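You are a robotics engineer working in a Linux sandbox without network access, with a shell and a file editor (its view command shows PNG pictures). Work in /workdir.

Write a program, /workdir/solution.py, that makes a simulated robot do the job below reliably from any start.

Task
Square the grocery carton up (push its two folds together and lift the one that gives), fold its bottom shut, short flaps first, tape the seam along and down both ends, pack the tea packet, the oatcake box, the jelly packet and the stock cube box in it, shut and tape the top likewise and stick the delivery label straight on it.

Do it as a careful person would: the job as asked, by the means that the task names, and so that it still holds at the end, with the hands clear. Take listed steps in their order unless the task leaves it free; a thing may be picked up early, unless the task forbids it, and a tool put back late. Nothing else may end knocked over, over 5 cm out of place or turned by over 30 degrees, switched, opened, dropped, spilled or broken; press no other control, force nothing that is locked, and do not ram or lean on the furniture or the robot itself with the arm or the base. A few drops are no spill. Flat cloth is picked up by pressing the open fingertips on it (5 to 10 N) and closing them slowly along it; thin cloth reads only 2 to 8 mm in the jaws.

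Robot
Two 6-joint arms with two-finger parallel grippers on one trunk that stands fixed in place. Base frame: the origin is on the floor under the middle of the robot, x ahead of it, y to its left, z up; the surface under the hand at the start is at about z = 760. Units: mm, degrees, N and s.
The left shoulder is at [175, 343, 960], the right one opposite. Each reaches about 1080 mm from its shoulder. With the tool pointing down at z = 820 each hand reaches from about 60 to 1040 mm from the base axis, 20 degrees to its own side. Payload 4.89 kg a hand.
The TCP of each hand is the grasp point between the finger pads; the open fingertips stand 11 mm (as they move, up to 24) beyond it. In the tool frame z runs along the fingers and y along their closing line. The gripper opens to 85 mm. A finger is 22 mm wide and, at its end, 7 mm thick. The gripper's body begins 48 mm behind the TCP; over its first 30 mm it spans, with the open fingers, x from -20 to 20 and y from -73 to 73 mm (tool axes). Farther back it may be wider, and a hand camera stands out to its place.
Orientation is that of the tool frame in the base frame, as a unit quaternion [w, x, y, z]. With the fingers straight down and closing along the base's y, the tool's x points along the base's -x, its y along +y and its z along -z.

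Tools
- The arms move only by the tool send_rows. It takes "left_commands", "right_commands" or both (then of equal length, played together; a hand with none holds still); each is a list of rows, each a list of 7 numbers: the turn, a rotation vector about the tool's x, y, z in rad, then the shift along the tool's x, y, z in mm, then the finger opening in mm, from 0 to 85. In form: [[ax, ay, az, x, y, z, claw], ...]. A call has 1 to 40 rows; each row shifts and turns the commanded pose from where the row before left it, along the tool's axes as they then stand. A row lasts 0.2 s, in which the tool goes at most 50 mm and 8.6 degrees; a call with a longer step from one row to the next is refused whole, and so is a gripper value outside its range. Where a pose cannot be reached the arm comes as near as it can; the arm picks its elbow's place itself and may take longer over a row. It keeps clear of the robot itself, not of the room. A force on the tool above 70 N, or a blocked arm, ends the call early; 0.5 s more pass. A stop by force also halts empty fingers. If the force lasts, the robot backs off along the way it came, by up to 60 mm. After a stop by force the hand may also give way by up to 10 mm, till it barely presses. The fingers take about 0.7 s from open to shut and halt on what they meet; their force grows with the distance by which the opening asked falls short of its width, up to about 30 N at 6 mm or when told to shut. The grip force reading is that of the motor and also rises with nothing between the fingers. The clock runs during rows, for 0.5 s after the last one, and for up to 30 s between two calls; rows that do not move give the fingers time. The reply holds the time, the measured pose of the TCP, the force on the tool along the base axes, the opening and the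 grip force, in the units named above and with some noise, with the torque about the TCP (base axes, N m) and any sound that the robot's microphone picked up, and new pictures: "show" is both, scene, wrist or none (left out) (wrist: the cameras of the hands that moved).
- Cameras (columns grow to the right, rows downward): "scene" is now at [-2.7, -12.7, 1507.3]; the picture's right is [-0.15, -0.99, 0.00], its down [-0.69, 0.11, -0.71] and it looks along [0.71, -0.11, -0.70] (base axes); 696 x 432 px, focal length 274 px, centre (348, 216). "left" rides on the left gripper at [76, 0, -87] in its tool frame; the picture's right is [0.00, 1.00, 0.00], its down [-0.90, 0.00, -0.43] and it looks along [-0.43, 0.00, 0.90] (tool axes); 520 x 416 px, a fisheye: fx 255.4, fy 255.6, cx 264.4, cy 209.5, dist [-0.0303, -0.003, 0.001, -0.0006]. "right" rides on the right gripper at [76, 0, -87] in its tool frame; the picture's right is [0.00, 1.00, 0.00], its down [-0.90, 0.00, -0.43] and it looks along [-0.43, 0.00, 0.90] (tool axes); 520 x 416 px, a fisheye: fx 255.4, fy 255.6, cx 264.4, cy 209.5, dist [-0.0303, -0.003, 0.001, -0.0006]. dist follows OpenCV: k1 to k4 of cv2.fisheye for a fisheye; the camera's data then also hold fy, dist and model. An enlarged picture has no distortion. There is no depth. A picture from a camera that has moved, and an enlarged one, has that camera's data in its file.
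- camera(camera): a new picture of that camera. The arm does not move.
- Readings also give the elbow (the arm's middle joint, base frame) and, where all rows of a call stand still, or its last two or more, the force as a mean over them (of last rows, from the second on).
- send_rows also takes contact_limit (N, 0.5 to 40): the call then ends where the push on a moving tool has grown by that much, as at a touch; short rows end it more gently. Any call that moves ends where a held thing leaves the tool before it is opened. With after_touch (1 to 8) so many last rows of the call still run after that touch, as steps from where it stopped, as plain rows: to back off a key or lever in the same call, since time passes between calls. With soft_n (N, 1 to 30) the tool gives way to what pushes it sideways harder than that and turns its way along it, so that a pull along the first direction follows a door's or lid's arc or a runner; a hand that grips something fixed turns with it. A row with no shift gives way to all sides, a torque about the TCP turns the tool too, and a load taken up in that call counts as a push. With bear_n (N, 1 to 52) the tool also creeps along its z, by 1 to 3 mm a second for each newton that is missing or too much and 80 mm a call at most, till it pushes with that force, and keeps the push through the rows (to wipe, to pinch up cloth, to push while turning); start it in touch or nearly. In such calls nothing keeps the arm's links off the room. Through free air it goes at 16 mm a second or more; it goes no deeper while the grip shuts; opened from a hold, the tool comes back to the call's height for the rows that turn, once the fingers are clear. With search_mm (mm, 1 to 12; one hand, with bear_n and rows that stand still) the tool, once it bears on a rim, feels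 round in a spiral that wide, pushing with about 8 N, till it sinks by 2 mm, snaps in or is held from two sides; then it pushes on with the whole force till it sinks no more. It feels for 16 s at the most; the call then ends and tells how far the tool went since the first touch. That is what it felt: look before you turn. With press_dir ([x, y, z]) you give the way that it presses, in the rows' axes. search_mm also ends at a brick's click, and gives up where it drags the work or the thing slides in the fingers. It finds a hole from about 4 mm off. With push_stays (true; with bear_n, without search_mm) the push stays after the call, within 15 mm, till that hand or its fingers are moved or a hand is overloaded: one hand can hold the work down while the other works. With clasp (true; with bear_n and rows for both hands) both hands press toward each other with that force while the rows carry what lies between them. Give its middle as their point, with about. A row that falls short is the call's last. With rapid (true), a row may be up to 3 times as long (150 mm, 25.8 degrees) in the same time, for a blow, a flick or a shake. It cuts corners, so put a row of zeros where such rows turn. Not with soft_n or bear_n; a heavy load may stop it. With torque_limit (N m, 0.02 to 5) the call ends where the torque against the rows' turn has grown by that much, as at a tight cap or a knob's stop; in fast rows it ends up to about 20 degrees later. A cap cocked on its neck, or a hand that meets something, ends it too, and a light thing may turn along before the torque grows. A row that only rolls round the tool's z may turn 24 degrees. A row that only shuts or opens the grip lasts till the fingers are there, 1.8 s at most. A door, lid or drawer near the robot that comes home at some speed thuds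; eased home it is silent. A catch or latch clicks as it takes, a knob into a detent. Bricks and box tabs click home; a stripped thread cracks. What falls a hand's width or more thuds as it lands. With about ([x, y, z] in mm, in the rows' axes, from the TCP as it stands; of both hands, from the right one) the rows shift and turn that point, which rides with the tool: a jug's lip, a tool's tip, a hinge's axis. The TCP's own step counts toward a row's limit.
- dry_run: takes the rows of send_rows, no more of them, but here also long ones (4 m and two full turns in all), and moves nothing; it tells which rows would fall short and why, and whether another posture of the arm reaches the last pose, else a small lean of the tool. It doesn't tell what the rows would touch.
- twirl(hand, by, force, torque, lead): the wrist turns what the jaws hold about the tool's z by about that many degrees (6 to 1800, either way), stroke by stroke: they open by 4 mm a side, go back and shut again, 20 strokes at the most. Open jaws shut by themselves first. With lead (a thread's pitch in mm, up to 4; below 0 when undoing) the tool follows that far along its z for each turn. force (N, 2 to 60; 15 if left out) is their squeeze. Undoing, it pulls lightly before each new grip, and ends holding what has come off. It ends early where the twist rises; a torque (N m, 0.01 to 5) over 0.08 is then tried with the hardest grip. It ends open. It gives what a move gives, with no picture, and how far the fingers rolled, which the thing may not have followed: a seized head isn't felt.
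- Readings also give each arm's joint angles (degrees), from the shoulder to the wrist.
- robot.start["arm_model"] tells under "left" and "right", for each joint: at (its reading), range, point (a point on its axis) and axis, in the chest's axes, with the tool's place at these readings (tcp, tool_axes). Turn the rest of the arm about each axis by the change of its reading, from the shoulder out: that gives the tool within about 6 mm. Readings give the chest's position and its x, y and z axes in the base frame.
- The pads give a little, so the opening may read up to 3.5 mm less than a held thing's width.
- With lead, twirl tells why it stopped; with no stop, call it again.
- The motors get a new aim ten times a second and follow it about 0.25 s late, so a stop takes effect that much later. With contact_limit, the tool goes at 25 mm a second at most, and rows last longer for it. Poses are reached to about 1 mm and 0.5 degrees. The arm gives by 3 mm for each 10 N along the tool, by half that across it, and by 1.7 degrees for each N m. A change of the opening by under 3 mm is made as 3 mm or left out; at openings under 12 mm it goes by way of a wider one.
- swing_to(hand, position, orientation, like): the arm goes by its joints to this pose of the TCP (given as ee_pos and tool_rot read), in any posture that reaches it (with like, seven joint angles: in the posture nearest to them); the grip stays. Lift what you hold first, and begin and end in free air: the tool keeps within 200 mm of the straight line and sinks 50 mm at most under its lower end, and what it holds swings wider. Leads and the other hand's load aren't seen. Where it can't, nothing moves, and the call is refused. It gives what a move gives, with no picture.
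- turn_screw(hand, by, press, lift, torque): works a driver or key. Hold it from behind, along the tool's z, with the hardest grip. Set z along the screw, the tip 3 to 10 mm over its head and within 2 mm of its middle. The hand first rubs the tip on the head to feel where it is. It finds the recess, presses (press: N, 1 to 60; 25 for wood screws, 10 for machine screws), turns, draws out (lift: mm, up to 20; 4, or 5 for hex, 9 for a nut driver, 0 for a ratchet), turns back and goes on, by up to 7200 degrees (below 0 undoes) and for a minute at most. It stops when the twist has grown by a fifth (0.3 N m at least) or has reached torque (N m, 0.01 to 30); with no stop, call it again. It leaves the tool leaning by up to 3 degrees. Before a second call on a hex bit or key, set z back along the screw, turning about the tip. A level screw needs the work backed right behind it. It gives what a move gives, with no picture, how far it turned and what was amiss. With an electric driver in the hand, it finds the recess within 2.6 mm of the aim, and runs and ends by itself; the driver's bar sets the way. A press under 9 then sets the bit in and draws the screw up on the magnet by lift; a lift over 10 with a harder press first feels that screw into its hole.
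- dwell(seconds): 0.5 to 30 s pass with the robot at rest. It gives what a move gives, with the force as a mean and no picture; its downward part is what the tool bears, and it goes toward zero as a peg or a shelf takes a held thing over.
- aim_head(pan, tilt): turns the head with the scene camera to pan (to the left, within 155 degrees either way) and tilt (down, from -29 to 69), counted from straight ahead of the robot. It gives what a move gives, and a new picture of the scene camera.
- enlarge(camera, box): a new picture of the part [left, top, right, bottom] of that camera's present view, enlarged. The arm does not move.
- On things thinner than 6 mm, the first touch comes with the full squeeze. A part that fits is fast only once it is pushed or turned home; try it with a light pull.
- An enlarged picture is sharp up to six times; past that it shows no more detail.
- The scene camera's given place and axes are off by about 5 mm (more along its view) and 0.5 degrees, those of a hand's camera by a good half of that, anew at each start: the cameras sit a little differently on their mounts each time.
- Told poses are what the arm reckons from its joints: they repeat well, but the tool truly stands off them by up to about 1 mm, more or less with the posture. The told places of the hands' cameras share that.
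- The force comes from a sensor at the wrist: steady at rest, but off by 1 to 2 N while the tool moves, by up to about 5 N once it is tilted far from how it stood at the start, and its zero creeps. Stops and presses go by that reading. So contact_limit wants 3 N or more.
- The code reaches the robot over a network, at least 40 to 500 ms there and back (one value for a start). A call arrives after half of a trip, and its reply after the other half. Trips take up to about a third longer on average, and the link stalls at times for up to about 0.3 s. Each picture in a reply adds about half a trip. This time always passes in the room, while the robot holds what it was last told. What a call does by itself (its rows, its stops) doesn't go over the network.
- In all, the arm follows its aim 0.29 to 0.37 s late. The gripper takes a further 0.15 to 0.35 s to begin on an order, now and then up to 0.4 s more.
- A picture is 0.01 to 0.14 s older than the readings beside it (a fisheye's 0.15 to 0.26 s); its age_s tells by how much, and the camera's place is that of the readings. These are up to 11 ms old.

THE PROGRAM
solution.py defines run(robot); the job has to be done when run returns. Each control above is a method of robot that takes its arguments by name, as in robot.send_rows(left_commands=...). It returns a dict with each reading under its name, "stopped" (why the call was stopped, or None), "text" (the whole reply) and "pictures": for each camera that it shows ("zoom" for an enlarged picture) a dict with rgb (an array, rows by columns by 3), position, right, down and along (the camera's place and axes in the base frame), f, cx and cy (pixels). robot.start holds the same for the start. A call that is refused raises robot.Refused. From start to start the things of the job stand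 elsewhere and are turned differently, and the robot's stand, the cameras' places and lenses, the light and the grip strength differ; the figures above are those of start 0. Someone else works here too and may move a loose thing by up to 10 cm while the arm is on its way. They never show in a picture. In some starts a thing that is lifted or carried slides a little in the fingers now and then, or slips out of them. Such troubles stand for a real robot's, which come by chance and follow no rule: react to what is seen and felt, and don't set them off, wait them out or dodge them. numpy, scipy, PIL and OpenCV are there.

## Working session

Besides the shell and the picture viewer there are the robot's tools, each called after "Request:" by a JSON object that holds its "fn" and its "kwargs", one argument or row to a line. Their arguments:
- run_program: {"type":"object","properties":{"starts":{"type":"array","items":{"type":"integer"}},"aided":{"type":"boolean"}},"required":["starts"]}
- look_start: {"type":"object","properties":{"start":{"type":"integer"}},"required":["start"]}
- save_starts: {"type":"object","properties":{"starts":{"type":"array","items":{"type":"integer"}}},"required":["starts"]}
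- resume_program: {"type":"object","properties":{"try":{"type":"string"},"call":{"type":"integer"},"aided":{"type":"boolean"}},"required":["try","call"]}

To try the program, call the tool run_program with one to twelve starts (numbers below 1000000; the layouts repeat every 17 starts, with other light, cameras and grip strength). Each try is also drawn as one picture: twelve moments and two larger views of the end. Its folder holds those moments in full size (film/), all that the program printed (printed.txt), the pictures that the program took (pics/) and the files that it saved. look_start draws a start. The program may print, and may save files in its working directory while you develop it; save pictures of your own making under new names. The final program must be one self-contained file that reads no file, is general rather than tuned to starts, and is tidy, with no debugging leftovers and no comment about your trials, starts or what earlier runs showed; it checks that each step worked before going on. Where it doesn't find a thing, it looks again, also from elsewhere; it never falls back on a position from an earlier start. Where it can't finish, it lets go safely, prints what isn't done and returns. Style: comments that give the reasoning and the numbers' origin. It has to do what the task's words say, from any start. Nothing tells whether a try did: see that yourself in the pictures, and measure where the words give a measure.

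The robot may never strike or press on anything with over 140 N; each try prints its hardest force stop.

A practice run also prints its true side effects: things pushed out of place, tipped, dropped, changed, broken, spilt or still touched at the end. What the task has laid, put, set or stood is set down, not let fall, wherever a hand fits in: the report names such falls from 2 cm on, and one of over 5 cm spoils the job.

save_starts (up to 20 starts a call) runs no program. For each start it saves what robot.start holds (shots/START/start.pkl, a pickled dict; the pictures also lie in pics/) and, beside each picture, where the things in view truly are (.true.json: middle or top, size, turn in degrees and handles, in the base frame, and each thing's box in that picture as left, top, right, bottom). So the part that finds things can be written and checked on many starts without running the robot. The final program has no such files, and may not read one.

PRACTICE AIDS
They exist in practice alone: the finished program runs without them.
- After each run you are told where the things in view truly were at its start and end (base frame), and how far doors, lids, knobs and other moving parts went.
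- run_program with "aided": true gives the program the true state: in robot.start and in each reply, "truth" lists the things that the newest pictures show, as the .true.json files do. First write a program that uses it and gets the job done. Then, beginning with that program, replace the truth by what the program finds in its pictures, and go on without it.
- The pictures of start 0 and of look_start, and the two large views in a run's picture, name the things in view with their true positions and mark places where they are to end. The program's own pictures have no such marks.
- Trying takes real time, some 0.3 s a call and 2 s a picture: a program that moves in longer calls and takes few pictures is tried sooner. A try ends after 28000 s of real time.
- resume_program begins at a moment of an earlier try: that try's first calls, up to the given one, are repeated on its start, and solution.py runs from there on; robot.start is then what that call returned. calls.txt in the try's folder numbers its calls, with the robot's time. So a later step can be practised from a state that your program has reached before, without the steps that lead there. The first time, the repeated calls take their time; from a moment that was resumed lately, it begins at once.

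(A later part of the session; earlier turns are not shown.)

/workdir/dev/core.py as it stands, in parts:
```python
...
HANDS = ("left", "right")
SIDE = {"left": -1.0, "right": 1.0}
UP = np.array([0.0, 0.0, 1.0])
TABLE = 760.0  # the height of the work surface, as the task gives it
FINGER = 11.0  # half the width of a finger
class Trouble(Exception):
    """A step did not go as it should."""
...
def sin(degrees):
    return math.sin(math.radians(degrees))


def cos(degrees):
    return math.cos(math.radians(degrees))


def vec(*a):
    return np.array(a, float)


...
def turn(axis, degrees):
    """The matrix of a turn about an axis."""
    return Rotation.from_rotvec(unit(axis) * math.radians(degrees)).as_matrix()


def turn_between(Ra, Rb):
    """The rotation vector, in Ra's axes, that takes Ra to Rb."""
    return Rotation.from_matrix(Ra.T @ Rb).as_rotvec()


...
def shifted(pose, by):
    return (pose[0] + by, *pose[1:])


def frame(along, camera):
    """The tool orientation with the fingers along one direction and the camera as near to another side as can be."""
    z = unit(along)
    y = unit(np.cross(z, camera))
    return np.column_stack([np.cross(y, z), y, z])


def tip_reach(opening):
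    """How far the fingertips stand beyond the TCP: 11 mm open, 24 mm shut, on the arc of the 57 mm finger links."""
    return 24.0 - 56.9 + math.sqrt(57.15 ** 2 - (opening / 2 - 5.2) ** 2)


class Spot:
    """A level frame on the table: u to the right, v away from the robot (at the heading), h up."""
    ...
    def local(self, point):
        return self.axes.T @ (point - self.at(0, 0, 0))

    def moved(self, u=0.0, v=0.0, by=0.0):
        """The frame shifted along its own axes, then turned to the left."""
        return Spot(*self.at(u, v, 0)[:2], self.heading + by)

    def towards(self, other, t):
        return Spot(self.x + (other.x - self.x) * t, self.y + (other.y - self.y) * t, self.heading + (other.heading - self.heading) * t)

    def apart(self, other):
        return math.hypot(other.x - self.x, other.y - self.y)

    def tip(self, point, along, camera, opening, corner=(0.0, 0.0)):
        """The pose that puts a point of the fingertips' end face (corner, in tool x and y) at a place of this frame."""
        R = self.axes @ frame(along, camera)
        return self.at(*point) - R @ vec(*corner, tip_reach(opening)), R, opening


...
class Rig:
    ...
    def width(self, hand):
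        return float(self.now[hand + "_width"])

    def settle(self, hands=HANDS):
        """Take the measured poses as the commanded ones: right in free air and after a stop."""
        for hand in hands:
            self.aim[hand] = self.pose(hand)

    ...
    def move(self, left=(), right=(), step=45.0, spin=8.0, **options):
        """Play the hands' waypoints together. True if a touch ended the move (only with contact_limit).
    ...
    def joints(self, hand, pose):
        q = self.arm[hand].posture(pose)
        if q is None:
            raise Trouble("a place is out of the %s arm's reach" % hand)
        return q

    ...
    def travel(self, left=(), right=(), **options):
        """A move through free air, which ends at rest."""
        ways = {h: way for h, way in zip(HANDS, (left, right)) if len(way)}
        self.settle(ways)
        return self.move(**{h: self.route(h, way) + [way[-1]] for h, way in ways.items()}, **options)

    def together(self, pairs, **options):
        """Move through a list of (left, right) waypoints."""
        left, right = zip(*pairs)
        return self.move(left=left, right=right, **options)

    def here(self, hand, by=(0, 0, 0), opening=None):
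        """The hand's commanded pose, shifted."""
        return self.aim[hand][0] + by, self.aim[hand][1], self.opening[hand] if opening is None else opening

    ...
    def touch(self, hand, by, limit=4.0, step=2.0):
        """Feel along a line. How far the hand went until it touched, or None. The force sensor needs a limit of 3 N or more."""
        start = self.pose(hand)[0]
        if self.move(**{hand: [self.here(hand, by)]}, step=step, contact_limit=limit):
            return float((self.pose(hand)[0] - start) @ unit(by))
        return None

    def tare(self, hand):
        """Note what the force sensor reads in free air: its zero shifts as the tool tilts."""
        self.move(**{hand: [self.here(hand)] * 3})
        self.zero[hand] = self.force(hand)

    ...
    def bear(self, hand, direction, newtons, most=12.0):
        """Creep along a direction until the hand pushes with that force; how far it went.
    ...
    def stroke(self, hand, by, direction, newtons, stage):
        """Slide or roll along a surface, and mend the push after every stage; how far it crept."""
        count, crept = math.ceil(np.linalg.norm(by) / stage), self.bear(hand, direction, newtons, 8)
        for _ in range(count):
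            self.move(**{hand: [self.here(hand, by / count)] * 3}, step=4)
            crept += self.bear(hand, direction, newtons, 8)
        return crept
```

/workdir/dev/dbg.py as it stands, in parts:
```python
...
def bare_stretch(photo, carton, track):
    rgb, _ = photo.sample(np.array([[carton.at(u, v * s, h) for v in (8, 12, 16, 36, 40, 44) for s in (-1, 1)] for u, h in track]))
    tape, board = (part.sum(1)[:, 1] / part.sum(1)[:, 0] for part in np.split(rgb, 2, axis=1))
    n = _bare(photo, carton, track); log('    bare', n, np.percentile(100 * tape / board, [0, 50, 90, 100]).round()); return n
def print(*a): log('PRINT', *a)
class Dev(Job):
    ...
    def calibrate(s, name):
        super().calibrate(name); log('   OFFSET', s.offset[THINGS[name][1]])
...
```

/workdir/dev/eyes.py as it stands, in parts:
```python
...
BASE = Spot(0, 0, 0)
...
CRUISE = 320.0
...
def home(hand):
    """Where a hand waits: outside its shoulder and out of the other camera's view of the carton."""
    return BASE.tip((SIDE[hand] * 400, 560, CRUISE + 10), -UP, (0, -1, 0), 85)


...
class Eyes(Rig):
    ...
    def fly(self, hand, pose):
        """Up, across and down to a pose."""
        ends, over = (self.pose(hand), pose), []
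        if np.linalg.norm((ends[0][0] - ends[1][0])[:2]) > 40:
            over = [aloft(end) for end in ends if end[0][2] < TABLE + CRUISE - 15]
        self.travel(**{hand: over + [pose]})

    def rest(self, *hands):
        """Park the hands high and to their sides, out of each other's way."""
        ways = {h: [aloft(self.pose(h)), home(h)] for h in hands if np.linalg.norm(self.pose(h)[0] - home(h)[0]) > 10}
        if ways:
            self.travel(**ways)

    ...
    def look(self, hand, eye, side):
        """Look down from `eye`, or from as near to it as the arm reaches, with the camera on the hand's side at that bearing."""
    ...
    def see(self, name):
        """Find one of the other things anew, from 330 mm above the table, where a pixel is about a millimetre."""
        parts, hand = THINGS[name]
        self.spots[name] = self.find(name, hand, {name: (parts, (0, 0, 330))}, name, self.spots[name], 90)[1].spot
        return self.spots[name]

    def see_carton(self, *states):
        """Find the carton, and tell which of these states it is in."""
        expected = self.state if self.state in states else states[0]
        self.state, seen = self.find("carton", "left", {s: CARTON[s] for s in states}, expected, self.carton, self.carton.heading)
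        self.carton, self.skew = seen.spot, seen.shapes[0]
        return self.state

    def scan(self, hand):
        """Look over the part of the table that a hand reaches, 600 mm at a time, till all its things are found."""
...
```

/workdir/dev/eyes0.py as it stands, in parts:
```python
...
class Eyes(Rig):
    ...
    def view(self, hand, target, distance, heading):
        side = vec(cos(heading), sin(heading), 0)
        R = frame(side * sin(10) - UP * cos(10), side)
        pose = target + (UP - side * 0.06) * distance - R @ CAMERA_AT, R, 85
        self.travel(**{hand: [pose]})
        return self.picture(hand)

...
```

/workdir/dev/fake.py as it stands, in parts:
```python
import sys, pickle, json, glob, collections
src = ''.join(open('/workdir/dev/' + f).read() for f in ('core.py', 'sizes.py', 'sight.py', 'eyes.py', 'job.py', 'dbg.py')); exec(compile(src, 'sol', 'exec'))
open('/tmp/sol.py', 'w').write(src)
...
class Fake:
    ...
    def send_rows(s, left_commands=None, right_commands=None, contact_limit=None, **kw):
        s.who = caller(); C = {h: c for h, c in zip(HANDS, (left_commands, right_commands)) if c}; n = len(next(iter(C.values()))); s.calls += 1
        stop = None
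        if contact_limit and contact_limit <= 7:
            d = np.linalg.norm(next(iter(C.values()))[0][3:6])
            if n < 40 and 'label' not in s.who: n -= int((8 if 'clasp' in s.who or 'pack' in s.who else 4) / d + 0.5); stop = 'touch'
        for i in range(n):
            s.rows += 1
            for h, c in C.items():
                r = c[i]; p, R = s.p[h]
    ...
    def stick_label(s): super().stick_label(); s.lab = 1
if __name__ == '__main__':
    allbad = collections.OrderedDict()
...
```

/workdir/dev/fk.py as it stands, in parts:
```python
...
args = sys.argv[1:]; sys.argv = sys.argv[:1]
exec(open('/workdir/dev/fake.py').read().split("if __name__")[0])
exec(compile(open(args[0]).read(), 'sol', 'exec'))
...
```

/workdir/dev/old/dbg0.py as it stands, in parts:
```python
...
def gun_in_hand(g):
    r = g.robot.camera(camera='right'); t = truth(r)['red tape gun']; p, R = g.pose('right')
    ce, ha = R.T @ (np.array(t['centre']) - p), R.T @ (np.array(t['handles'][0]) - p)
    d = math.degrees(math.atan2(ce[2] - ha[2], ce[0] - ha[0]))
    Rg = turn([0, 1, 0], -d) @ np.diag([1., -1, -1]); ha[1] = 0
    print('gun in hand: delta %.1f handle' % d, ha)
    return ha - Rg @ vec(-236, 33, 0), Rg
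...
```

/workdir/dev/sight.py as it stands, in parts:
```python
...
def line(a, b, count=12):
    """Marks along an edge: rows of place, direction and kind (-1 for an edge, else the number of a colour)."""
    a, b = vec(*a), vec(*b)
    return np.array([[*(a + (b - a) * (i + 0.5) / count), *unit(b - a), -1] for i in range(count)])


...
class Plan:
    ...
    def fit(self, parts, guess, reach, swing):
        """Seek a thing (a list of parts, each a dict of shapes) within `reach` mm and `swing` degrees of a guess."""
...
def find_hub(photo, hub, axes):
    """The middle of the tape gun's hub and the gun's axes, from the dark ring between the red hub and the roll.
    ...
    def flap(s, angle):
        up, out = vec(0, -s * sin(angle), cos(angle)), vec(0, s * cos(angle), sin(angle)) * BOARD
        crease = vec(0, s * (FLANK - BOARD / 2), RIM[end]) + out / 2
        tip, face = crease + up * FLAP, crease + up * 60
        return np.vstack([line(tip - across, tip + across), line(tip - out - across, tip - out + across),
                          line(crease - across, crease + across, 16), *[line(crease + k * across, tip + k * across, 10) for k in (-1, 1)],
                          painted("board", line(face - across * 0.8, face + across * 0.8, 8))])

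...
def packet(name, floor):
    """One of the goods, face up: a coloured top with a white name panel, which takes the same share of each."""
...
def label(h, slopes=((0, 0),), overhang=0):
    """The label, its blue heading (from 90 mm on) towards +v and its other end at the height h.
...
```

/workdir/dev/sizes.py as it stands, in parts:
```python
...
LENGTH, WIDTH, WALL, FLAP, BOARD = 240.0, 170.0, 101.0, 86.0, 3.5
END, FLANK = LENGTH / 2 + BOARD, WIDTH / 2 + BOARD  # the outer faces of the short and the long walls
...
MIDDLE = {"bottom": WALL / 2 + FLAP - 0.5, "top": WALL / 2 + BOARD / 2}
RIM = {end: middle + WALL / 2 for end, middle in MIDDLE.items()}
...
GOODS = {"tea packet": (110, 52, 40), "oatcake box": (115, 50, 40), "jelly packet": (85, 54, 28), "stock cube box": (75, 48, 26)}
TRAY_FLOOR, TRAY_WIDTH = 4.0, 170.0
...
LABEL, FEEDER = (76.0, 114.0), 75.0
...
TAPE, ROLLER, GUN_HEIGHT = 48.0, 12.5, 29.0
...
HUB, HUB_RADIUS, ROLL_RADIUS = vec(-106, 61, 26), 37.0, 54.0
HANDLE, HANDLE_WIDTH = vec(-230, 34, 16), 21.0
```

```bash
cd /workdir/dev; cat > job.py <<'EOF'


# ---------------------------------------------------------------- the job

TRIES = 4  # for each step
# The gun's weight twists it in the fingers, so they take the handle as near to the roll as they fit, leaning away from
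# it by 20 degrees, and 7 mm above its middle to stay off the table. The camera is on the side of the roll and sees it.
GUN_GRIP = vec(-188, 33, 7)
GUN_TO_TOOL = frame((sin(20), 0, -cos(20)), (1, 0, 0))
# The open gripper (146 mm) fits into the carton only on its middle line. So the goods go on two stacks along that line,
# 80 and 54 mm high under a lid at 90, each 15 mm from its end wall.
STACK = {"tea packet": -48.0, "oatcake box": -48.0, "jelly packet": 62.0, "stock cube box": 62.0}
# The leaflet shows the label along one long flap, lapping over the tape: v of its middle, with 4 mm left to the edge.
LABEL_AT = -46.0
LABEL_PINCH = 13.0  # how much of the label the fingers take: the feeder's peel bar is 18 mm in


class Job(Eyes):
    """The steps of the task. Heights h count from the table; u and v are those of the carton unless said otherwise."""

    def __init__(self, robot):
        super().__init__(robot)
        self.work = self.near = None  # where the carton is folded and taped, and where it is turned over
        self.taken = {}  # for each hand: the pose and opening with which it took what it holds
        self.gun_in_hand = None  # the roller's place and the gun's axes in the tool frame
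        self.gun_rest = None  # the same in the base frame, as it lay
        self.hub_error = None
        self.packed = []

    def steps(self):
        """Each step's name, the look that tells whether it is done, and the work."""
        def becomes(before, after):
            return lambda: self.see_carton(before, after) == after

        def close(end):
            return [("fold the %s flaps" % end, becomes(end + " open", end + " ajar"), lambda: self.fold_flaps(end)),
                    ("tape the " + end, lambda: self.is_taped(end), lambda: self.tape(end))]

        return [("find the things", lambda: self.work is not None, self.survey),
                ("open the carton", becomes("flat", "skewed"), self.open_tube),
                ("square the carton", becomes("skewed", "square"), self.overbend),
                ("stand the carton bottom up", becomes("square", "bottom open"), self.stand_bottom_up),
                *close("bottom"),
                ("tip the carton on its side", becomes("bottom shut", "on its side"),
                 lambda: self.tip_over(MIDDLE["bottom"], FLANK, "on its side")),
                ("stand the carton upright", becomes("on its side", "top open"), lambda: self.tip_over(FLANK, MIDDLE["top"], "top open")),
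                *[("pack the " + name, lambda name=name: self.is_packed(name), lambda name=name: self.pack(name)) for name in GOODS],
                *close("top"),
                ("stick the label on", self.is_labelled, self.stick_label)]

    def achieve(self, done, work):
        """Look, work and look again until a step is done; False if it won't be."""
        for tries in range(TRIES + 1):
            try:
                if done():
                    return True
                if tries < TRIES:
                    work()
            except (Trouble, self.robot.Refused) as trouble:
                print("Trouble:", trouble)
                if not self.withdraw():
                    break
        return False

    def withdraw(self):
        """Set the carton down, put back what else the hands hold, and park them; False if they can't get clear."""
        for _ in range(TRIES):
            try:
                self.settle()
                if "carton" in self.carries.values():
                    self.carries = {}
                    self.together([[self.here(h, -UP * 60) for h in HANDS]], step=3, contact_limit=4)
                low = [h for h in HANDS if self.aim[h][0][2] < TABLE + CRUISE]
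                self.grip(**{h: self.opening[h] if h in self.carries else np.clip(self.width(h) + 12, 30, 85) for h in HANDS})
                for hand in low:
                    ahead = self.gun_in_hand[1][:, 0] if self.carries.get(hand) == "tape gun" else vec(0, 0, 1)
                    # Back out by more than a finger's length, along the fingers or the gun, as far as there is room.
                    with suppress(Trouble):
                        self.move(**{hand: [self.here(hand, -self.aim[hand][1] @ ahead * 55)]}, step=10)
                self.rest(*[h for h in HANDS if h not in self.carries])
                for hand in list(self.carries):
                    self.put_back(hand)
                self.rest(*HANDS)
                return True
            except (Trouble, self.robot.Refused) as trouble:
                print("Trouble:", trouble)
        return False

    def take(self, hand, name, opening):
        """Note what the hand has just gripped, and how to put it back."""
        self.carries[hand], self.taken[hand] = name, (*self.pose(hand), opening)

    def put_back(self, hand):
        """Set a thing down where it was taken, by feel over the last 22 mm, since it may have slid in the fingers."""
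        place, R, opening = self.taken[hand]
        self.fly(hand, (place + UP * 200, R))
        if self.carries[hand] == "tape gun":
            # The gun is long: if it has turned in the fingers, the hand has to lean so that it lands flat.
            self.measure_gun()
            place, R, _ = self.gun_pose(*self.gun_rest)
        self.travel(**{hand: [(place + UP * 22, R)]}, step=25)
        self.touch(hand, -UP * 30, 7)
        del self.carries[hand]
        self.grip(**{hand: opening})
        self.move(**{hand: [self.here(hand, UP * 100)]})

    def survey(self):
        self.rest(*HANDS)
        self.scan("left")
        self.calibrate(min(GOODS, key=lambda name: self.spots[name].x))
        self.scan("right")
        self.calibrate("tape gun")
        # The search for the carton begins beside the tray.
        x, y = np.median([(self.spots[name].x, self.spots[name].y) for name in GOODS], axis=0)
        self.carton = Spot(x, y - 250, 0)
        # The work is done between the shoulders, on the part of the table that the flat carton frees: 60 mm short of the
        # tray's middle, which keeps the wrists off the leaflet behind, and within the 742 mm at which the right arm still
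        # gets over the far flaps. Turned by 30 degrees, the carton can be held from beyond the gun's path without the
        # arms crossing; it is turned over square to the robot, where both wrists have the same room.
        self.work = Spot(min(x - 60, 742), -40, 30)
        self.near = Spot(self.work.x - 25, self.work.y + 5, 0)

    # ------------------------------------------------------------ squaring

    def open_tube(self):
        """Push the flat carton's two folds together and lift the one that gives: the right one, which lies on top."""
        # The left hand needs 42 mm between the tray and the fold.
        row = np.median([self.carton.local(self.spots[name].at(0, 0, 0))[0] for name in GOODS])
        lack = row + TRAY_WIDTH / 2 + 42 + LENGTH / 2
        if lack > 2:
            self.slide_flat(lack)
            self.see_carton("flat")
        c = self.carton
        self.rest(*HANDS)

        # A finger's flat side would clamp both layers of a fold and lock it, so only an edge may push, at the height of
        # the crease. With the outer edge on the table, leans of 7 and 25 degrees put the inner one at 3 and 9 mm.
        def stop(u, h=0.0, lean=7.0):
            return c.tip((u - 2 * FINGER * cos(lean), -27, h), (sin(lean), 0, -cos(lean)), (-1, 0, 0), 30, (FINGER, 0))

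        def push(u, h=0.0):
            return c.tip((u, -27, h + 2 * FINGER * sin(25)), (-sin(25), 0, -cos(25)), (-1, 0, 0), 30, (FINGER, 0))

        left, right = -LENGTH / 2 - 6, LENGTH / 2 + WIDTH + 8
        self.travel(left=[stop(left, 200), stop(left, 30)], right=[push(right, 200), push(right, 30)])
        self.settle()
        self.move(left=[stop(left, 18)] * 2, right=[push(right, 18)] * 2)
        for hand in HANDS:
            went = self.touch(hand, -UP * 22, 3)
            # A finger that lands on the carton stops at least a board's thickness early.
            if went is None or went < 15.5:
                raise Trouble("a finger did not reach the table beside the carton's fold")
        if self.touch("right", -c.U * 30, 5) is None:
            raise Trouble("the fingers did not find the carton's folds")
        left_at, right_at = self.aim["left"][0] - stop(0)[0], self.aim["right"][0] - push(0)[0]

        def folds(angle):
            """The right fold on its arc, with the end walls at this angle."""
            # The left hand does the first 90 mm of the closing: that moves the carton clear of the tray for the overbend.
            shift = min(90.0, WIDTH * (1 - cos(angle)))
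            # Nearly flat, the carton gives only to about 10 N, which is 9.5 mm of the two arms' give.
            squeeze = np.interp(angle, [12, 30], [9.5, 2])
            # The left hand leans out of the way of the rising wall.
            lean = np.interp(angle, [20, 50, 95], [7, 12, 30])
            rise = WIDTH * (sin(angle) - sin(2)) + np.interp(angle, [2, 10], [0, 3])
            return (shifted(stop(shift, 0, lean), left_at),
                    shifted(push(shift - squeeze - WIDTH * (1 - cos(angle)), rise), right_at))

        self.together([folds(2)] * 3)
        for angles in (np.arange(3, 21), np.arange(24, 101, 4)):
            if self.together([folds(a) for a in angles], step=10, contact_limit=20):
                raise Trouble("the carton did not give")
        self.carton, self.state = c.moved(u=90 - 6), "skewed"
        # The tube springs most of the way back; the finger goes with it, so that it doesn't snap.
        arc = [self.here("right", WIDTH * (c.U * (cos(a) - cos(100)) + UP * (sin(a) - sin(100)))) for a in range(96, 47, -4)]
        self.move(right=arc, step=12)
        self.move(right=[self.here("right", c.U * 35 - UP * 10)], step=4)
        self.move(left=[self.here("left", -c.U * 10), self.here("left", -c.U * 20 + UP * 200)],
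                  right=[self.here("right", c.U * 10), self.here("right", c.U * 10 + UP * 120)])

    def slide_flat(self, by):
        """Slide the flat carton to the right under both hands' fingertips; 3 mm past the touch presses with about 7 N."""
        c = self.carton
        poses = [c.tip((u, 0, 30), -UP, (0, -1, 0), 60) for u in (-70, 230)]
        self.travel(left=[shifted(poses[0], UP * 150), poses[0]], right=[shifted(poses[1], UP * 150), poses[1]])
        for hand in HANDS:
            if self.touch(hand, -UP * 30, 4, 3) is None:
                raise Trouble("the flat carton is not under the fingers")
        press = -UP * 3
        way = [press] * 2 + [press + c.U * (by + 1)] * 3 + [c.U * by + UP * 10]
        self.together([[self.here(h, d) for h in HANDS] for d in way], step=6)
        self.together([[self.here(h, UP * 150) for h in HANDS]])
        self.carton = c.moved(u=by)

    def overbend(self):
        """Bend the tube on past square, to the 135 degrees that its creases allow, so that it springs back to about square."""
        c = self.carton
        self.rest(*HANDS)

        def pin(v, h):
            """The left hand holds the lowest flap down from the robot's side, laid back under the sweep of the upper one."""
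            return c.tip((20, v, h), (0, sin(50), -cos(50)), (0, -1, 0), 50, (FINGER, 0))

        def wall(angle, gap=0.0):
            """The right hand pushes the upper fold while that overhangs, and then the wall itself, 20 mm from the fold."""
            if angle < 90:
                u, h = WIDTH * cos(angle) + BOARD * sin(angle), WIDTH * sin(angle) - 20
            else:
                u, h = (WIDTH - 20) * cos(angle) + BOARD * sin(angle), (WIDTH - 20) * sin(angle) - BOARD * cos(angle)
            return c.tip((LENGTH / 2 + u + gap, 0, BOARD + h), -UP, (-1, 0, 0), 50, (FINGER, 0))

        edge, beside = -WALL / 2 - FLAP, wall(self.skew, 25)
        self.travel(left=[pin(edge - 65, 150), pin(edge - 30, 12)], right=[shifted(beside, UP * 150), beside])
        self.move(left=[pin(edge + 9, 12)] * 2)
        if self.touch("left", -UP * 15) is None:
            raise Trouble("the fingers did not find the flap to hold the carton by")
        self.move(left=[self.here("left", -UP * 5)] * 2)
        self.move(right=[wall(a) for a in np.linspace(self.skew, 126, 18)], step=12)
        # Slowly into the creases' stop; the last 5 degrees are the arm's own give.
        self.move(right=[wall(a) for a in (130, 134, 138, 140, 140, 140)], step=4)
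        self.state = "square"
        self.move(right=[wall(a) for a in np.linspace(130, 56, 16)], step=12)
        self.move(left=[self.here("left", UP * 25), self.here("left", UP * 40 - c.V * 80), self.here("left", UP * 250 - c.V * 80)],
                  right=[self.here("right", c.U * 20), self.here("right", c.U * 40 + UP * 80), self.here("right", c.U * 40 + UP * 160)])

    # ------------------------------------------------------------ turning it over

    def roll(self, hold, start, before, after):
        """Lift the held carton, turn its near side up on the way to its near place, and lower it till it stands.

        `before` and `after` are the heights of its middle, so its lowest edge keeps the same gap all the way: 22 mm,
        enough for the arms' lag and for the carton's sag, and little to fall should it slip.
        """
        def between(t, clear):
            spot = start.towards(self.near, t)
            return hold(spot.at(0, 0, before * cos(90 * t) + after * sin(90 * t) + clear), spot.axes @ turn((1, 0, 0), -90 * t))

        self.carries = dict.fromkeys(HANDS, "carton")
        self.together([between(0, 22)], step=6)
        self.together([between(t, 22) for t in np.linspace(0, 1, 19)[1:]] + [between(1, 10)] * 3, step=15)
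        if not self.together([between(1, -8)], step=2, contact_limit=4):
            raise Trouble("the carton did not come to stand on the table")
        self.carries, self.carton = {}, self.near

    def stand_bottom_up(self):
        """An open tube would fold between two hands, so each pinches one of the short bottom flaps, which point at the robot."""
        c, skew = self.carton, self.skew
        self.rest(*HANDS)

        def pinch(middle, axes, skew=90.0, back=0.0, opening=0.0):
            # The TCP is 15 mm in from the flap's edge. 22 mm above its middle and tilted by 11 degrees, the wrists clear the table.
            along, out = vec(cos(skew), 0, sin(skew)), vec(sin(skew), 0, -cos(skew))
            R = axes @ frame(vec(0, cos(11), 0) - along * sin(11), -along)
            grip = along * 22 - vec(0, WALL / 2 + FLAP - 14.5 + back, 0)
            return [(middle + axes @ (SIDE[h] * (vec(LENGTH / 2, 0, 0) + out * BOARD / 2) + grip), R, opening) for h in HANDS]

        middle = c.at(WIDTH / 2 * cos(skew), 0, BOARD + WIDTH / 2 * sin(skew))
        before = pinch(middle, c.axes, skew, 50, 44)
        above = [(p + UP * 150, turn(c.U, -35) @ R, o) for p, R, o in before]
        self.travel(left=[above[0], before[0]], right=[above[1], before[1]])
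        self.settle()
        if self.together([pinch(middle, c.axes, skew, 0, 44)], step=5, contact_limit=8):
            raise Trouble("a finger met the edge of a flap")
        self.grip(left=0, right=0)
        if not all(map(self.pinches_board, HANDS)):
            raise Trouble("a short flap is not between the fingers")
        # Off the table, the hands take out what is left of the skew.
        self.carries = dict.fromkeys(HANDS, "carton")
        self.together([pinch(middle + UP * 12, c.axes, skew), pinch(middle + UP * 22, c.axes)], step=5)
        self.roll(pinch, Spot(*middle[:2], c.heading), FLANK, MIDDLE["bottom"])
        self.state = "bottom open"
        self.grip(left=40, right=40)
        self.together([[self.here(h, UP * 55) for h in HANDS]])

    def pinches_board(self, hand):
        return BOARD - 2 < self.width(hand) < BOARD + 2.5

    def over_ends(self):
        """The hands' poses above the carton's ends, on the way to and from a clasp."""
        c = self.carton
        return [(c.at(SIDE[h] * (END + 70), -50, 290), c.axes @ frame((-SIDE[h] * 0.4, 0.4, -1), (SIDE[h], 0, 0)), 70) for h in HANDS]

    def clasp(self, height, slant):
        """Take the carton between both hands by its end walls. Gives the function from a pose of it to the hands' poses.

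        The fingers point `slant` degrees from straight down towards the far side. They lean in by 30 degrees, so that
        only their tips touch, and are 70 mm open, so that the carton can't swing between them.
        """
        c = self.carton
        self.rest(*HANDS)

        def hold(middle, axes, reach):
            poses = []
            for hand in HANDS:
                out = vec(SIDE[hand], 0, 0)
                R = axes @ frame(vec(0, sin(slant), -cos(slant)) * cos(30) - out * sin(30), out)
                poses.append((middle + axes @ out * reach - R @ vec(-FINGER, 0, tip_reach(70)), R, 70))
            return poses

        middle = c.at(0, 0, height)
        beside = hold(middle, c.axes, END + 15)
        self.travel(**{h: [above, shifted(pose, SIDE[h] * c.U * 30 + UP * 70), pose]
                       for h, above, pose in zip(HANDS, self.over_ends(), beside)})
        self.settle()
        if not self.together([hold(middle, c.axes, END - 8)], step=2, contact_limit=4):
            raise Trouble("the carton is not between the hands")
        closed = (self.aim["right"][0] - beside[1][0] - self.aim["left"][0] + beside[0][0]) @ c.U
        if closed > -2 * 9:
            raise Trouble("a hand met the carton too early")
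        # 3.5 mm past the touch is about 10 N a side: several times the carton's weight, and far from crushing it.
        reach = END + 15 + closed / 2 - 3.5
        self.together([hold(middle, c.axes, reach)] * 3, step=2)
        return lambda at, axes: hold(at, axes, reach)

    def unclasp(self):
        out = self.carton.U
        self.together([[self.here(h, SIDE[h] * out * 15) for h in HANDS]] * 2, step=5)
        self.together([[self.here(h, SIDE[h] * out * 25 + UP * 60) for h in HANDS], self.over_ends()])

    def slide_to(self, goal, height):
        """Slide the standing carton to a place, unless it is as near to it as the arms' reach has room for."""
        start = self.carton
        if start.apart(goal) > 12 or abs(start.heading - goal.heading) > 4:
            hold = self.clasp(height, 15)
            way = [start.towards(goal, t) for t in (*np.linspace(0, 1, 9)[1:], 1)]
            self.together([hold(spot.at(0, 0, height), spot.axes) for spot in way], step=12)
            self.carton = goal
            self.unclasp()
            self.see_carton(self.state)

    def tip_over(self, before, after, state):
        """A quarter turn. The hands begin 12 degrees short of level, so that they end about straight down."""
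        self.slide_to(self.near, before)
        self.roll(self.clasp(before, 78), self.carton, before, after)
        self.state = state
        self.unclasp()

    # ------------------------------------------------------------ folding

    def fold_flaps(self, end):
        """Fold the short flaps in and the long ones over them. Angles count from upright; 90 is shut.

        A crease springs back by about half its bend. A short flap that stands up again would jam a long one, so the
        short ones are held down until a long one lies over them.
        """
        self.slide_to(self.work, MIDDLE[end])
        c, rim = self.carton, RIM[end]

        def against(out, aside, angle, far, along, camera, opening=0.0, gap=0.0):
            """A fingertip on the outer face of the flap on the side `out`, `aside` from its middle and `far` from its crease."""
            out, R = vec(*out, 0), frame(along, camera)
            # The short flaps are creased a board's thickness lower, to lie under the long ones.
            crease = out * (vec(END, FLANK, 0) - BOARD / 2) + np.abs(np.cross(out, UP)) * aside + UP * (rim - BOARD * abs(out[0]))
            up, normal = UP * cos(angle) - out * sin(angle), out * cos(angle) + UP * sin(angle)
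            # A fingertip is 7 mm thick: half of that if one finger pushes, all of it for two shut ones.
            half = 3.5 if opening else 7.0
            clear = BOARD / 2 + gap + FINGER * abs(normal @ R[:, 0]) + half * abs(normal @ R[:, 1])
            finger = (opening / 2 + 3.5) * np.sign(out @ R[:, 1]) if opening else 0.0
            return c.tip(crease + up * far + normal * clear, along, camera, opening, (0, finger))

        def crease(angle, gap=0.0):
            """Both short flaps at once and at their middles: the pushes cancel, so the carton neither slides nor shears."""
            return [against((s, 0), 0, angle, 66, (-s * sin(20), 0, -cos(20)), (s, 0, 0), 60, gap) for s in (-1, 1)]

        def shorts(angle):
            """The left hand takes its flap down first. The right one follows, wide open, so that it ends with one finger
            on each flap's tip (they are 68 mm apart), on the near side, where the far long flap won't meet it."""
            return (against((-1, 0), 40, np.interp(angle, [35, 65], [35, 95]), 58, (sin(30), 0, -cos(30)), (0, 1, 0)),
                    against((1, 0), -48, angle, np.interp(angle, [60, 90], [68, END - BOARD / 2 - 46]), (0, -sin(10), -cos(10)), (0, -1, 0), 85))

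        def pinch(angle, back=0.0, opening=0.0):
            """The far long flap, pinched at its left end: a push from one side alone would slide the carton."""
            up = vec(0, -sin(angle), cos(angle))
            R = c.axes @ frame(vec(cos(25), 0, 0) - up * sin(25), -up)
            return c.at(*(vec(14 - LENGTH / 2 - back, FLANK - BOARD / 2, rim) + up * 62)), R, opening

        def long(hand, angle, gap=0.0):
            """The right hand on the near long flap, the left on the far one, each on its own half and leaning to its own side."""
            side = SIDE[hand]
            far = np.interp(angle, [0, 60], [74, 58])
            return against((0, -side), side * 55, angle, far, (-side * sin(30), 0, -cos(30)), (0, -1, 0), gap=gap)

        def press_down(hand, since):
            """To 7 degrees past shut, which is the arm's give at the 10 N or so that close the flap."""
            outside = long(hand, since, 15)
            self.travel(**{hand: [shifted(outside, UP * 50), outside]})
            if self.move(**{hand: [long(hand, a) for a in np.linspace(since, 97, 17)]}, step=5, contact_limit=18):
                raise Trouble("a long flap jammed")

        # A flap folds at about 5 N; three times that means that something is in its way.
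        left, right = crease(0, 15)
        self.travel(left=[shifted(left, UP * 45), left], right=[shifted(right, UP * 45), right])
        self.settle()
        if self.together([crease(a) for a in [*np.linspace(0, 98, 26), 98]], step=6, contact_limit=16):
            raise Trouble("the short flaps jammed")
        self.together([crease(a) for a in np.linspace(98, 35, 9)], step=12)
        self.together([[self.here(h, UP * 75 + SIDE[h] * c.U * 15) for h in HANDS]])
        left, right = shorts(35)
        self.travel(left=[shifted(left, UP * 60), left], right=[shifted(right, UP * 60), right])
        self.settle()
        if self.together([shorts(a) for a in np.linspace(35, 92, 20)], step=5, contact_limit=16):
            raise Trouble("the short flaps jammed")

        # At 56 degrees the far flap keeps the short ones down, and the right hand can still get out.
        self.move(left=[self.here("left", UP * 20), self.here("left", UP * 115 - c.U * 50)], step=20)
        self.travel(left=[shifted(pinch(0, 60, 36), UP * 30), pinch(0, 60, 36)])
        self.move(left=[pinch(0, 0, 36)], step=10)
        self.grip(left=0)
        if not self.pinches_board("left"):
            raise Trouble("the long flap is not between the fingers")
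        self.move(left=[pinch(a) for a in range(0, 57, 4)])
        self.move(right=[self.here("right", UP * 20), self.here("right", UP * 120 + c.U * 20)], step=20)
        press_down("right", 0)

        # The near flap now holds the short ones. The far one is let go where it rests, and then pressed shut as well.
        self.move(left=[pinch(a) for a in range(56, 24, -4)])
        self.grip(left=30)
        self.move(left=[pinch(27, 60, 30), shifted(pinch(27, 60, 30), UP * 70)], step=20)
        press_down("left", 24)
        self.state = end + " ajar"
        self.together([[long(h, a) for h in HANDS] for a in np.arange(90, 29, -10)], step=12)
        self.together([[self.here(h, UP * 60 + SIDE[h] * c.U * 80) for h in HANDS]])

    # ------------------------------------------------------------ taping

    def gun_pose(self, place, axes):
        """The right hand's pose that has the gun's roller at a place and its axes (nose, roll, side) so."""
        offset, tilt = self.gun_in_hand
        R = axes @ tilt.T
        return place - R @ offset, R, 0.0

    def measure_gun(self):
        """See how the gun sits in the fingers; gives where its hub seems to be."""
        photo, (p, R), (offset, tilt) = self.photo("right"), self.pose("right"), self.gun_in_hand
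        seen = find_hub(photo, p + R @ (offset + tilt @ HUB), R @ tilt)
        if seen is None:
            raise Trouble("the tape gun does not show in the hand")
        hub, tilt = seen[0], R.T @ seen[1]
        self.gun_in_hand = R.T @ (hub - p) - self.hub_error - tilt @ HUB, tilt
        return hub

    def take_gun(self):
        gun = self.see("tape gun")
        axes = np.column_stack([gun.V, -gun.U, UP])
        place, R = gun.at(0, 0, GUN_HEIGHT) + axes @ (GUN_GRIP - HANDLE * (1, 1, 0)), axes @ GUN_TO_TOOL
        # The last joint's range ends just past 171 degrees. If that is too little, the closing fingers turn the gun the rest.
        R = turn(UP, max(0.0, self.joints("right", (place, R))[5] % 360 - 171)) @ R
        self.travel(right=[(place + UP * 170, R, 44), (place + UP * 45, R, 44)])
        self.settle(["right"])
        if self.move(right=[(place, R, 44)], step=5, contact_limit=8):
            raise Trouble("the fingers met the tape gun")
        self.grip(right=0)
        if not HANDLE_WIDTH - 4 < self.width("right") < HANDLE_WIDTH + 5:
            raise Trouble("the tape gun's handle is not between the fingers")
        self.gun_in_hand, self.hub_error = (-GUN_TO_TOOL.T @ GUN_GRIP, GUN_TO_TOOL.T), np.zeros(3)
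        # While the gun still lies on the table the hub's height is known, and shows the camera's error along its view.
        self.hub_error = R.T @ UP * (self.measure_gun()[2] - TABLE - GUN_HEIGHT - HUB[2])
        self.gun_rest = self.pose("right")[0] + R @ (self.gun_in_hand[0] - self.hub_error), R @ GUN_TO_TOOL.T
        self.take("right", "tape gun", 44)
        self.move(right=[self.here("right", UP * 30)], step=6)
        self.move(right=[self.here("right", UP * 270)], step=25)

    def tape(self, end):
        """One strip: up the right end wall, along the seam and down the left wall, while the left hand holds the carton.

        Tape sticks from about 4 N on the roller. On a wall, 7 N is as much as the grip bears at the gun's lever.
        """
        self.slide_to(self.work, MIDDLE[end])
        c, top = self.carton, RIM[end] + BOARD / 2
        self.take_gun()

        def gun(u, h, tilt):
            """The roller over the seam's line; the nose points down at tilt 0, and to the right at 90."""
            nose = c.U * sin(tilt) - UP * cos(tilt)
            return self.gun_pose(c.at(u, 0, h), np.column_stack([nose, np.cross(nose, c.V), -c.V]))

        def hold(h):
            """One finger on each long flap, to both sides of the tape's track, near the left end."""
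            return c.tip((-85, 0, h), (sin(25), 0, -cos(25)), (-1, 0, 0), TAPE + 18, (FINGER, 0))

        # The leaflet shows the tape about 50 mm down the ends; it reaches some 10 mm beyond the roller.
        # At a tilt of -33 the roll, which trails the roller, keeps off the wall and the wrist stays high above the table.
        wall, low, first = END + ROLLER, top - 47, -33
        self.travel(right=[gun(wall + 40, top + 90, first), gun(wall + 25, low, first)], step=30)
        # The flaps close at 12 N; the rest of the 20 N keeps the carton from sliding.
        self.travel(left=[hold(top + 110), hold(top + 65)])
        self.tare("left")
        self.move(left=[hold(top - 6)] * 2, step=6)
        self.bear("left", -UP, 20)
        self.measure_gun()
        # The hand leans to make up for a gun that has turned; past 15 degrees it would meet the other arm at the last wall.
        if np.linalg.norm(turn_between(self.gun_in_hand[1], GUN_TO_TOOL.T)) > math.radians(15):
            raise Trouble("the tape gun has turned too far in the fingers")
        self.move(right=[gun(wall + 5, low, first)], step=4)
        self.tare("right")
        right = wall + 5 - self.bear("right", -c.U, 6.5, 22)
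        right -= self.stroke("right", UP * (top - 3 - low), -c.U, 6.5, 20)

        # The long flaps end 5 mm short of the walls. A pressed roller would catch on that step, so it passes corners 4 mm clear.
        corner = [(ROLLER + np.interp(a, [0, 30], [0, 4]), a) for a in range(0, 91, 10)]
        self.move(right=[gun(right - ROLLER + r * cos(a), top + r * sin(a), first * (1 - a / 90)) for r, a in corner], step=4)
        last = LENGTH / 2 - 6
        self.move(right=[gun(last, top + ROLLER + 3, 0)], step=4)
        self.tare("right")
        deck = top + ROLLER + 3 - self.bear("right", -UP, 8, 18)
        deck -= self.stroke("right", -c.U * (last - 10), -UP, 8, 60)

        # Nearly half the seam is taped and keeps the flaps shut, so the left hand can make way.
        self.state = end + " shut"
        self.move(left=[self.here("left", UP * 30), self.here("left", UP * 60 - c.U * 60)], step=15)
        away = shifted(home("left"), UP * 60)
        self.travel(left=[away])
        deck -= self.stroke("right", -c.U * (last + 10), -UP, 8, 70)

        # With the gun tilted over the left end, the left hand fits in on the far flap. Its 26 N hold the carton against the roller.
        self.move(right=[gun(-last, deck, t) for t in range(0, 53, 4)])
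        aside = c.tip((-80, 58, top + 25), (0.8, -0.9, -1), UP, 0)
        wait = shifted(aside, c.V * 40 + UP * 60 - c.U * 120)
        self.travel(left=[wait, aside])
        self.tare("left")
        self.bear("left", -UP, 26, 40)
        corner = [gun(-END - (ROLLER + 4) * sin(a), top + (ROLLER + 4) * cos(a), 52 + a / 5) for a in range(10, 91, 10)]
        self.move(right=corner + [gun(-wall - 4, top - 6, 70)], step=4)
        self.tare("right")
        self.bear("right", c.U, 7, 22)
        self.stroke("right", -UP * (top - 6 - low), c.U, 7, 14)

        # The tape parts on the blade once it is drawn out by 100 mm; aslant, so that the wrist keeps off the left arm.
        self.move(right=[gun(-wall - 20, low, 70), shifted(gun(-wall - 95, low + 10, 70), c.V * 70)], step=10)
        self.move(left=[self.here("left", UP * 25)], right=[shifted(gun(-wall - 50, low + 10, 70), c.V * 20)], step=10)
        self.travel(left=[wait, away])
        self.travel(right=[gun(-wall - 40, top + 60, 40), gun(0, top + 60, 0), gun(wall + 40, top + 90, first)])
        self.put_back("right")

    def is_taped(self, end):
        """Whether the flaps are shut and tape shows, every 2 mm, along the seam and down both end walls; a speck or two may not."""
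        if self.see_carton(end + " ajar", end + " shut") != end + " shut":
            return False
        c, top = self.carton, RIM[end] + BOARD / 2
        bare = bare_stretch(self.plan.photo, c, [(u, top) for u in range(-116, 117, 2)])
        for hand in HANDS:
            photo = self.look(hand, c.at(SIDE[hand] * 250, 0, top + 160), c.heading).photo
            bare += bare_stretch(photo, c, [(SIDE[hand] * END, top - down) for down in range(8, 39, 2)])
        return bare < 4

    # ------------------------------------------------------------ packing

    def floor_for(self, name):
        """The height that a good is to stand on: the two layers of bottom flaps, and what is already on its stack."""
        return 2 * BOARD + sum(GOODS[other][2] for other in self.packed if STACK[other] == STACK[name])

    def is_packed(self, name):
        self.see_carton("top open")
        seen = self.plan.fit(packet(name, self.floor_for(name)), self.carton, WIDTH / 2, 180)
        inside = np.all(np.abs(self.carton.local(seen.spot.at(0, 0, 0))[:2]) < (END, FLANK))
        # The goods are much alike in shape, and the oatcake box is nearly the board's colour: ask for strong edges all round.
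        if inside and seen.clear and seen.edges > 0.6:
            self.packed.append(name)
        return name in self.packed

    def pack(self, name):
        c, (_, wide, high), u = self.carton, GOODS[name], STACK[name]
        good, inward = self.see(name), -np.sign(u)
        # The fingertips go 19 mm down the good's sides, and stay 12 mm above its base. They take it 12 mm off its middle,
        # with the camera on that side: in the carton, that is the side away from the end wall.
        depth, offset = min(19.0, high - 12.0), 12.0
        way = -math.copysign(1, good.U @ c.U)
        # The goods lie about 25 mm apart, so the fingers open by only 9 mm a side.
        above = good.tip((offset * way, 0, TRAY_FLOOR + high + 25), -UP, (way, 0, 0), wide + 18)
        self.travel(left=[shifted(above, UP * 30 - BASE.V * 25), above])
        if self.touch("left", -UP * (25 + depth), 8, 5) is not None:
            raise Trouble("the fingers met the " + name)
        # 4 mm under its width holds a light box, and stays short of the full squeeze, which might spoil it.
        self.grip(left=wide - 4)
        if not wide - 2.8 < self.width("left") < wide + 4:
            raise Trouble("the %s is not between the fingers" % name)
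        self.take("left", name, wide + 18)
        self.move(left=[self.here("left", UP * 15), self.here("left", UP * 45 - good.V * 10)], step=10)

        # Across with its base 25 mm above the flaps, and down by feel till it stands.
        over = c.tip((u + offset * inward, 0, RIM["top"] + FLAP + 25 + high - depth), -UP, (inward, 0, 0), wide - 4)
        risen = vec(min(good.x, self.work.x), good.y, over[0][2]), above[1]
        self.travel(left=[risen, over], step=30)
        down = over[0][2] - tip_reach(wide) - (TABLE + self.floor_for(name) + high - depth)
        went = self.touch("left", -UP * (down + 12), 4, 5)
        # It may have slid a little in the fingers, but not by half the height of the lowest good.
        if went is None or went < down - 14:
            raise Trouble("the %s did not go down into the carton" % name)
        del self.carries["left"]
        self.grip(left=wide + 12)
        self.move(left=[over[:2]], step=25)

    # ------------------------------------------------------------ labelling

    def is_labelled(self):
        self.see_carton("top shut")
        return self.plan.fit(label(RIM["top"] + BOARD), self.carton.moved(v=LABEL_AT, by=90), 60, 30).clear

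    def stick_label(self):
        """Peel the label off by the end that overhangs the feeder, lay it free end first, and wipe it down."""
        c, top, half = self.carton, RIM["top"] + BOARD / 2, LABEL[1] / 2
        sheet = self.see("label")

        def pinch(v, h=0.0):
            """As near to level as the wrist gets over the table, and open just enough for the lower finger to pass under."""
            return *sheet.tip((0, v - half, FEEDER + h), (0, sin(74), -cos(74)), (1, 0, 0), 0)[:2], 24

        def hold(at, u, h, pitch, opening=0.0):
            """The label trails to the left; u is where its middle would lie. The fingers point `pitch` from straight down."""
            return at.tip((u + half - LABEL_PINCH - 2, LABEL_AT, top + h), (-sin(pitch), 0, -cos(pitch)), (0, 1, 0), opening)

        def wipe(u, h):
            """Two fingertips, each a sixth of the label's width in from a long edge."""
            return c.tip((u, LABEL_AT, top + h), (sin(20), 0, -cos(20)), (-1, 0, 0), 44, (FINGER, 0))

        self.travel(right=[pinch(-53, 120), pinch(-18, 8)])
        self.settle(["right"])
        if self.move(right=[pinch(-10), pinch(LABEL_PINCH)], step=4, contact_limit=6):
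            raise Trouble("the fingers met the label feeder")
        self.grip(right=0)
        self.take("right", "label", 24)
        self.move(right=[self.here("right", UP * 30)], step=2)
        self.move(right=[self.here("right", UP * 40 - sheet.V * 10)], step=4)

        # Paper doesn't show in the finger opening, so the left camera tells whether and how it hangs in the fingers:
        # at a height where its sagging end is clear of the carton, and 20 mm farther in, where there is brown all round it.
        over, hanging = c.moved(v=20), c.moved(-8, LABEL_AT + 20, 90)
        self.travel(right=[self.here("right", UP * 140), hold(c, 23, 170, 70), hold(over, -5, 75, 70)], step=30)
        plan = self.look("left", hanging.at(0, 0, top + 75 + 260), c.heading)
        seen = plan.fit(label(top + 79, [(90 - 70, sag) for sag in range(6, 36, 2)]), hanging, 30, 15)
        if not seen.clear:
            del self.carries["right"]
            raise Trouble("the label is not in the fingers")
        # The frame in which the same hold puts the label straight and in its place.
        at = c.moved(-8, LABEL_AT, 90).moved(*seen.spot.local(over.at(0, 0, 0))[:2], c.heading - seen.spot.heading)
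        self.travel(left=[wipe(-120, 220)])
        self.move(right=[hold(at, -5, 75, 70)] * 2, step=3)
        # As the label flattens on the way down it takes 5 mm more length. The hand steepens to keep its knuckles off the carton.
        self.move(right=[hold(at, *way) for way in ((-5, 56, 70), (-3, 45, 68), (-1, 35, 65), (0, 25, 61), (0, 16, 57))], step=3)

        # The left hand presses the laid end on, so that the label stays as the sticky end comes off the right finger.
        self.travel(left=[wipe(-40, 100), wipe(-35, 8)])
        self.tare("left")
        self.bear("left", -UP, 8, 22)
        del self.carries["right"]
        self.move(right=[hold(at, 0, 20, 57, 14)] * 5)
        self.move(right=[hold(at, 53, 36, 57, 14)], step=4)

        # Wiping would drag the carton along, so the right hand holds it by the far flap. Out to each end of the label in turn.
        steady = c.tip((95, 45, top + 8), (-sin(35), 0, -cos(35)), (1, 0, 0), 30, (FINGER, 0))
        self.travel(right=[hold(at, 90, 80, 57, 14), shifted(steady, UP * 50), steady])
        self.tare("right")
        self.bear("right", -UP, 20, 30)
        self.stroke("left", c.U * (half + 30), -UP, 8, 32)
        self.move(left=[self.here("left", UP * 15), wipe(-25, 12), wipe(-25, 5)], step=10)
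        self.bear("left", -UP, 8, 22)
        self.stroke("left", -c.U * (half - 29), -UP, 8, 32)
        self.together([[self.here(h, UP * 25) for h in HANDS]], step=8)
EOF
awk 'length>140{print FILENAME":"FNR": "length}' core.py sizes.py sight.py eyes.py job.py main.py
# compare every row sent by the old and the new code on the kinematic stand-in
cat > cmp.py <<'EOF'
import sys,pickle,numpy as np
src=open('/workdir/dev/fake.py').read()
def rows(d):
    s=src.replace("open('/workdir/dev/' + f)","open(('/workdir/dev/' if f=='dbg.py' else '%s/') + f)"%d).replace("s.calls += 1","s.calls += 1; REC.append((s.who,C,contact_limit))").replace("if __name__ == '__main__':","if 0:")
    G={'REC':[],'__name__':'x'}; exec(s,G); r=G['Fake'](int(sys.argv[1])); g=G['Kin'](r); r.job=g
    for name,done,work in g.steps(): r.step=name; assert g.achieve(done,work),name
    g.withdraw(); return G['REC']
A,B=rows('/workdir/dev/old/v5'),rows('/workdir/dev'); print(len(A),len(B))
for a,b in zip(A,B):
    for h in a[1]:
        x,y=np.array(a[1][h]),np.array(b[1][h])
        if x.shape!=y.shape or np.abs(x-y).max()>1e-3 or a[2]!=b[2]: print(a[0],b[0],x.shape,y.shape,x.shape==y.shape and np.abs(x-y).max())
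EOF
python3 cmp.py 14 | head; python3 -m pyflakes /dev/stdin < <(cat core.py sizes.py sight.py eyes.py job.py main.py) 2>&1 | head
```

```text
sight.py:256: 145
job.py:369: 145
388 388
python3.13: No module named pyflakes
```

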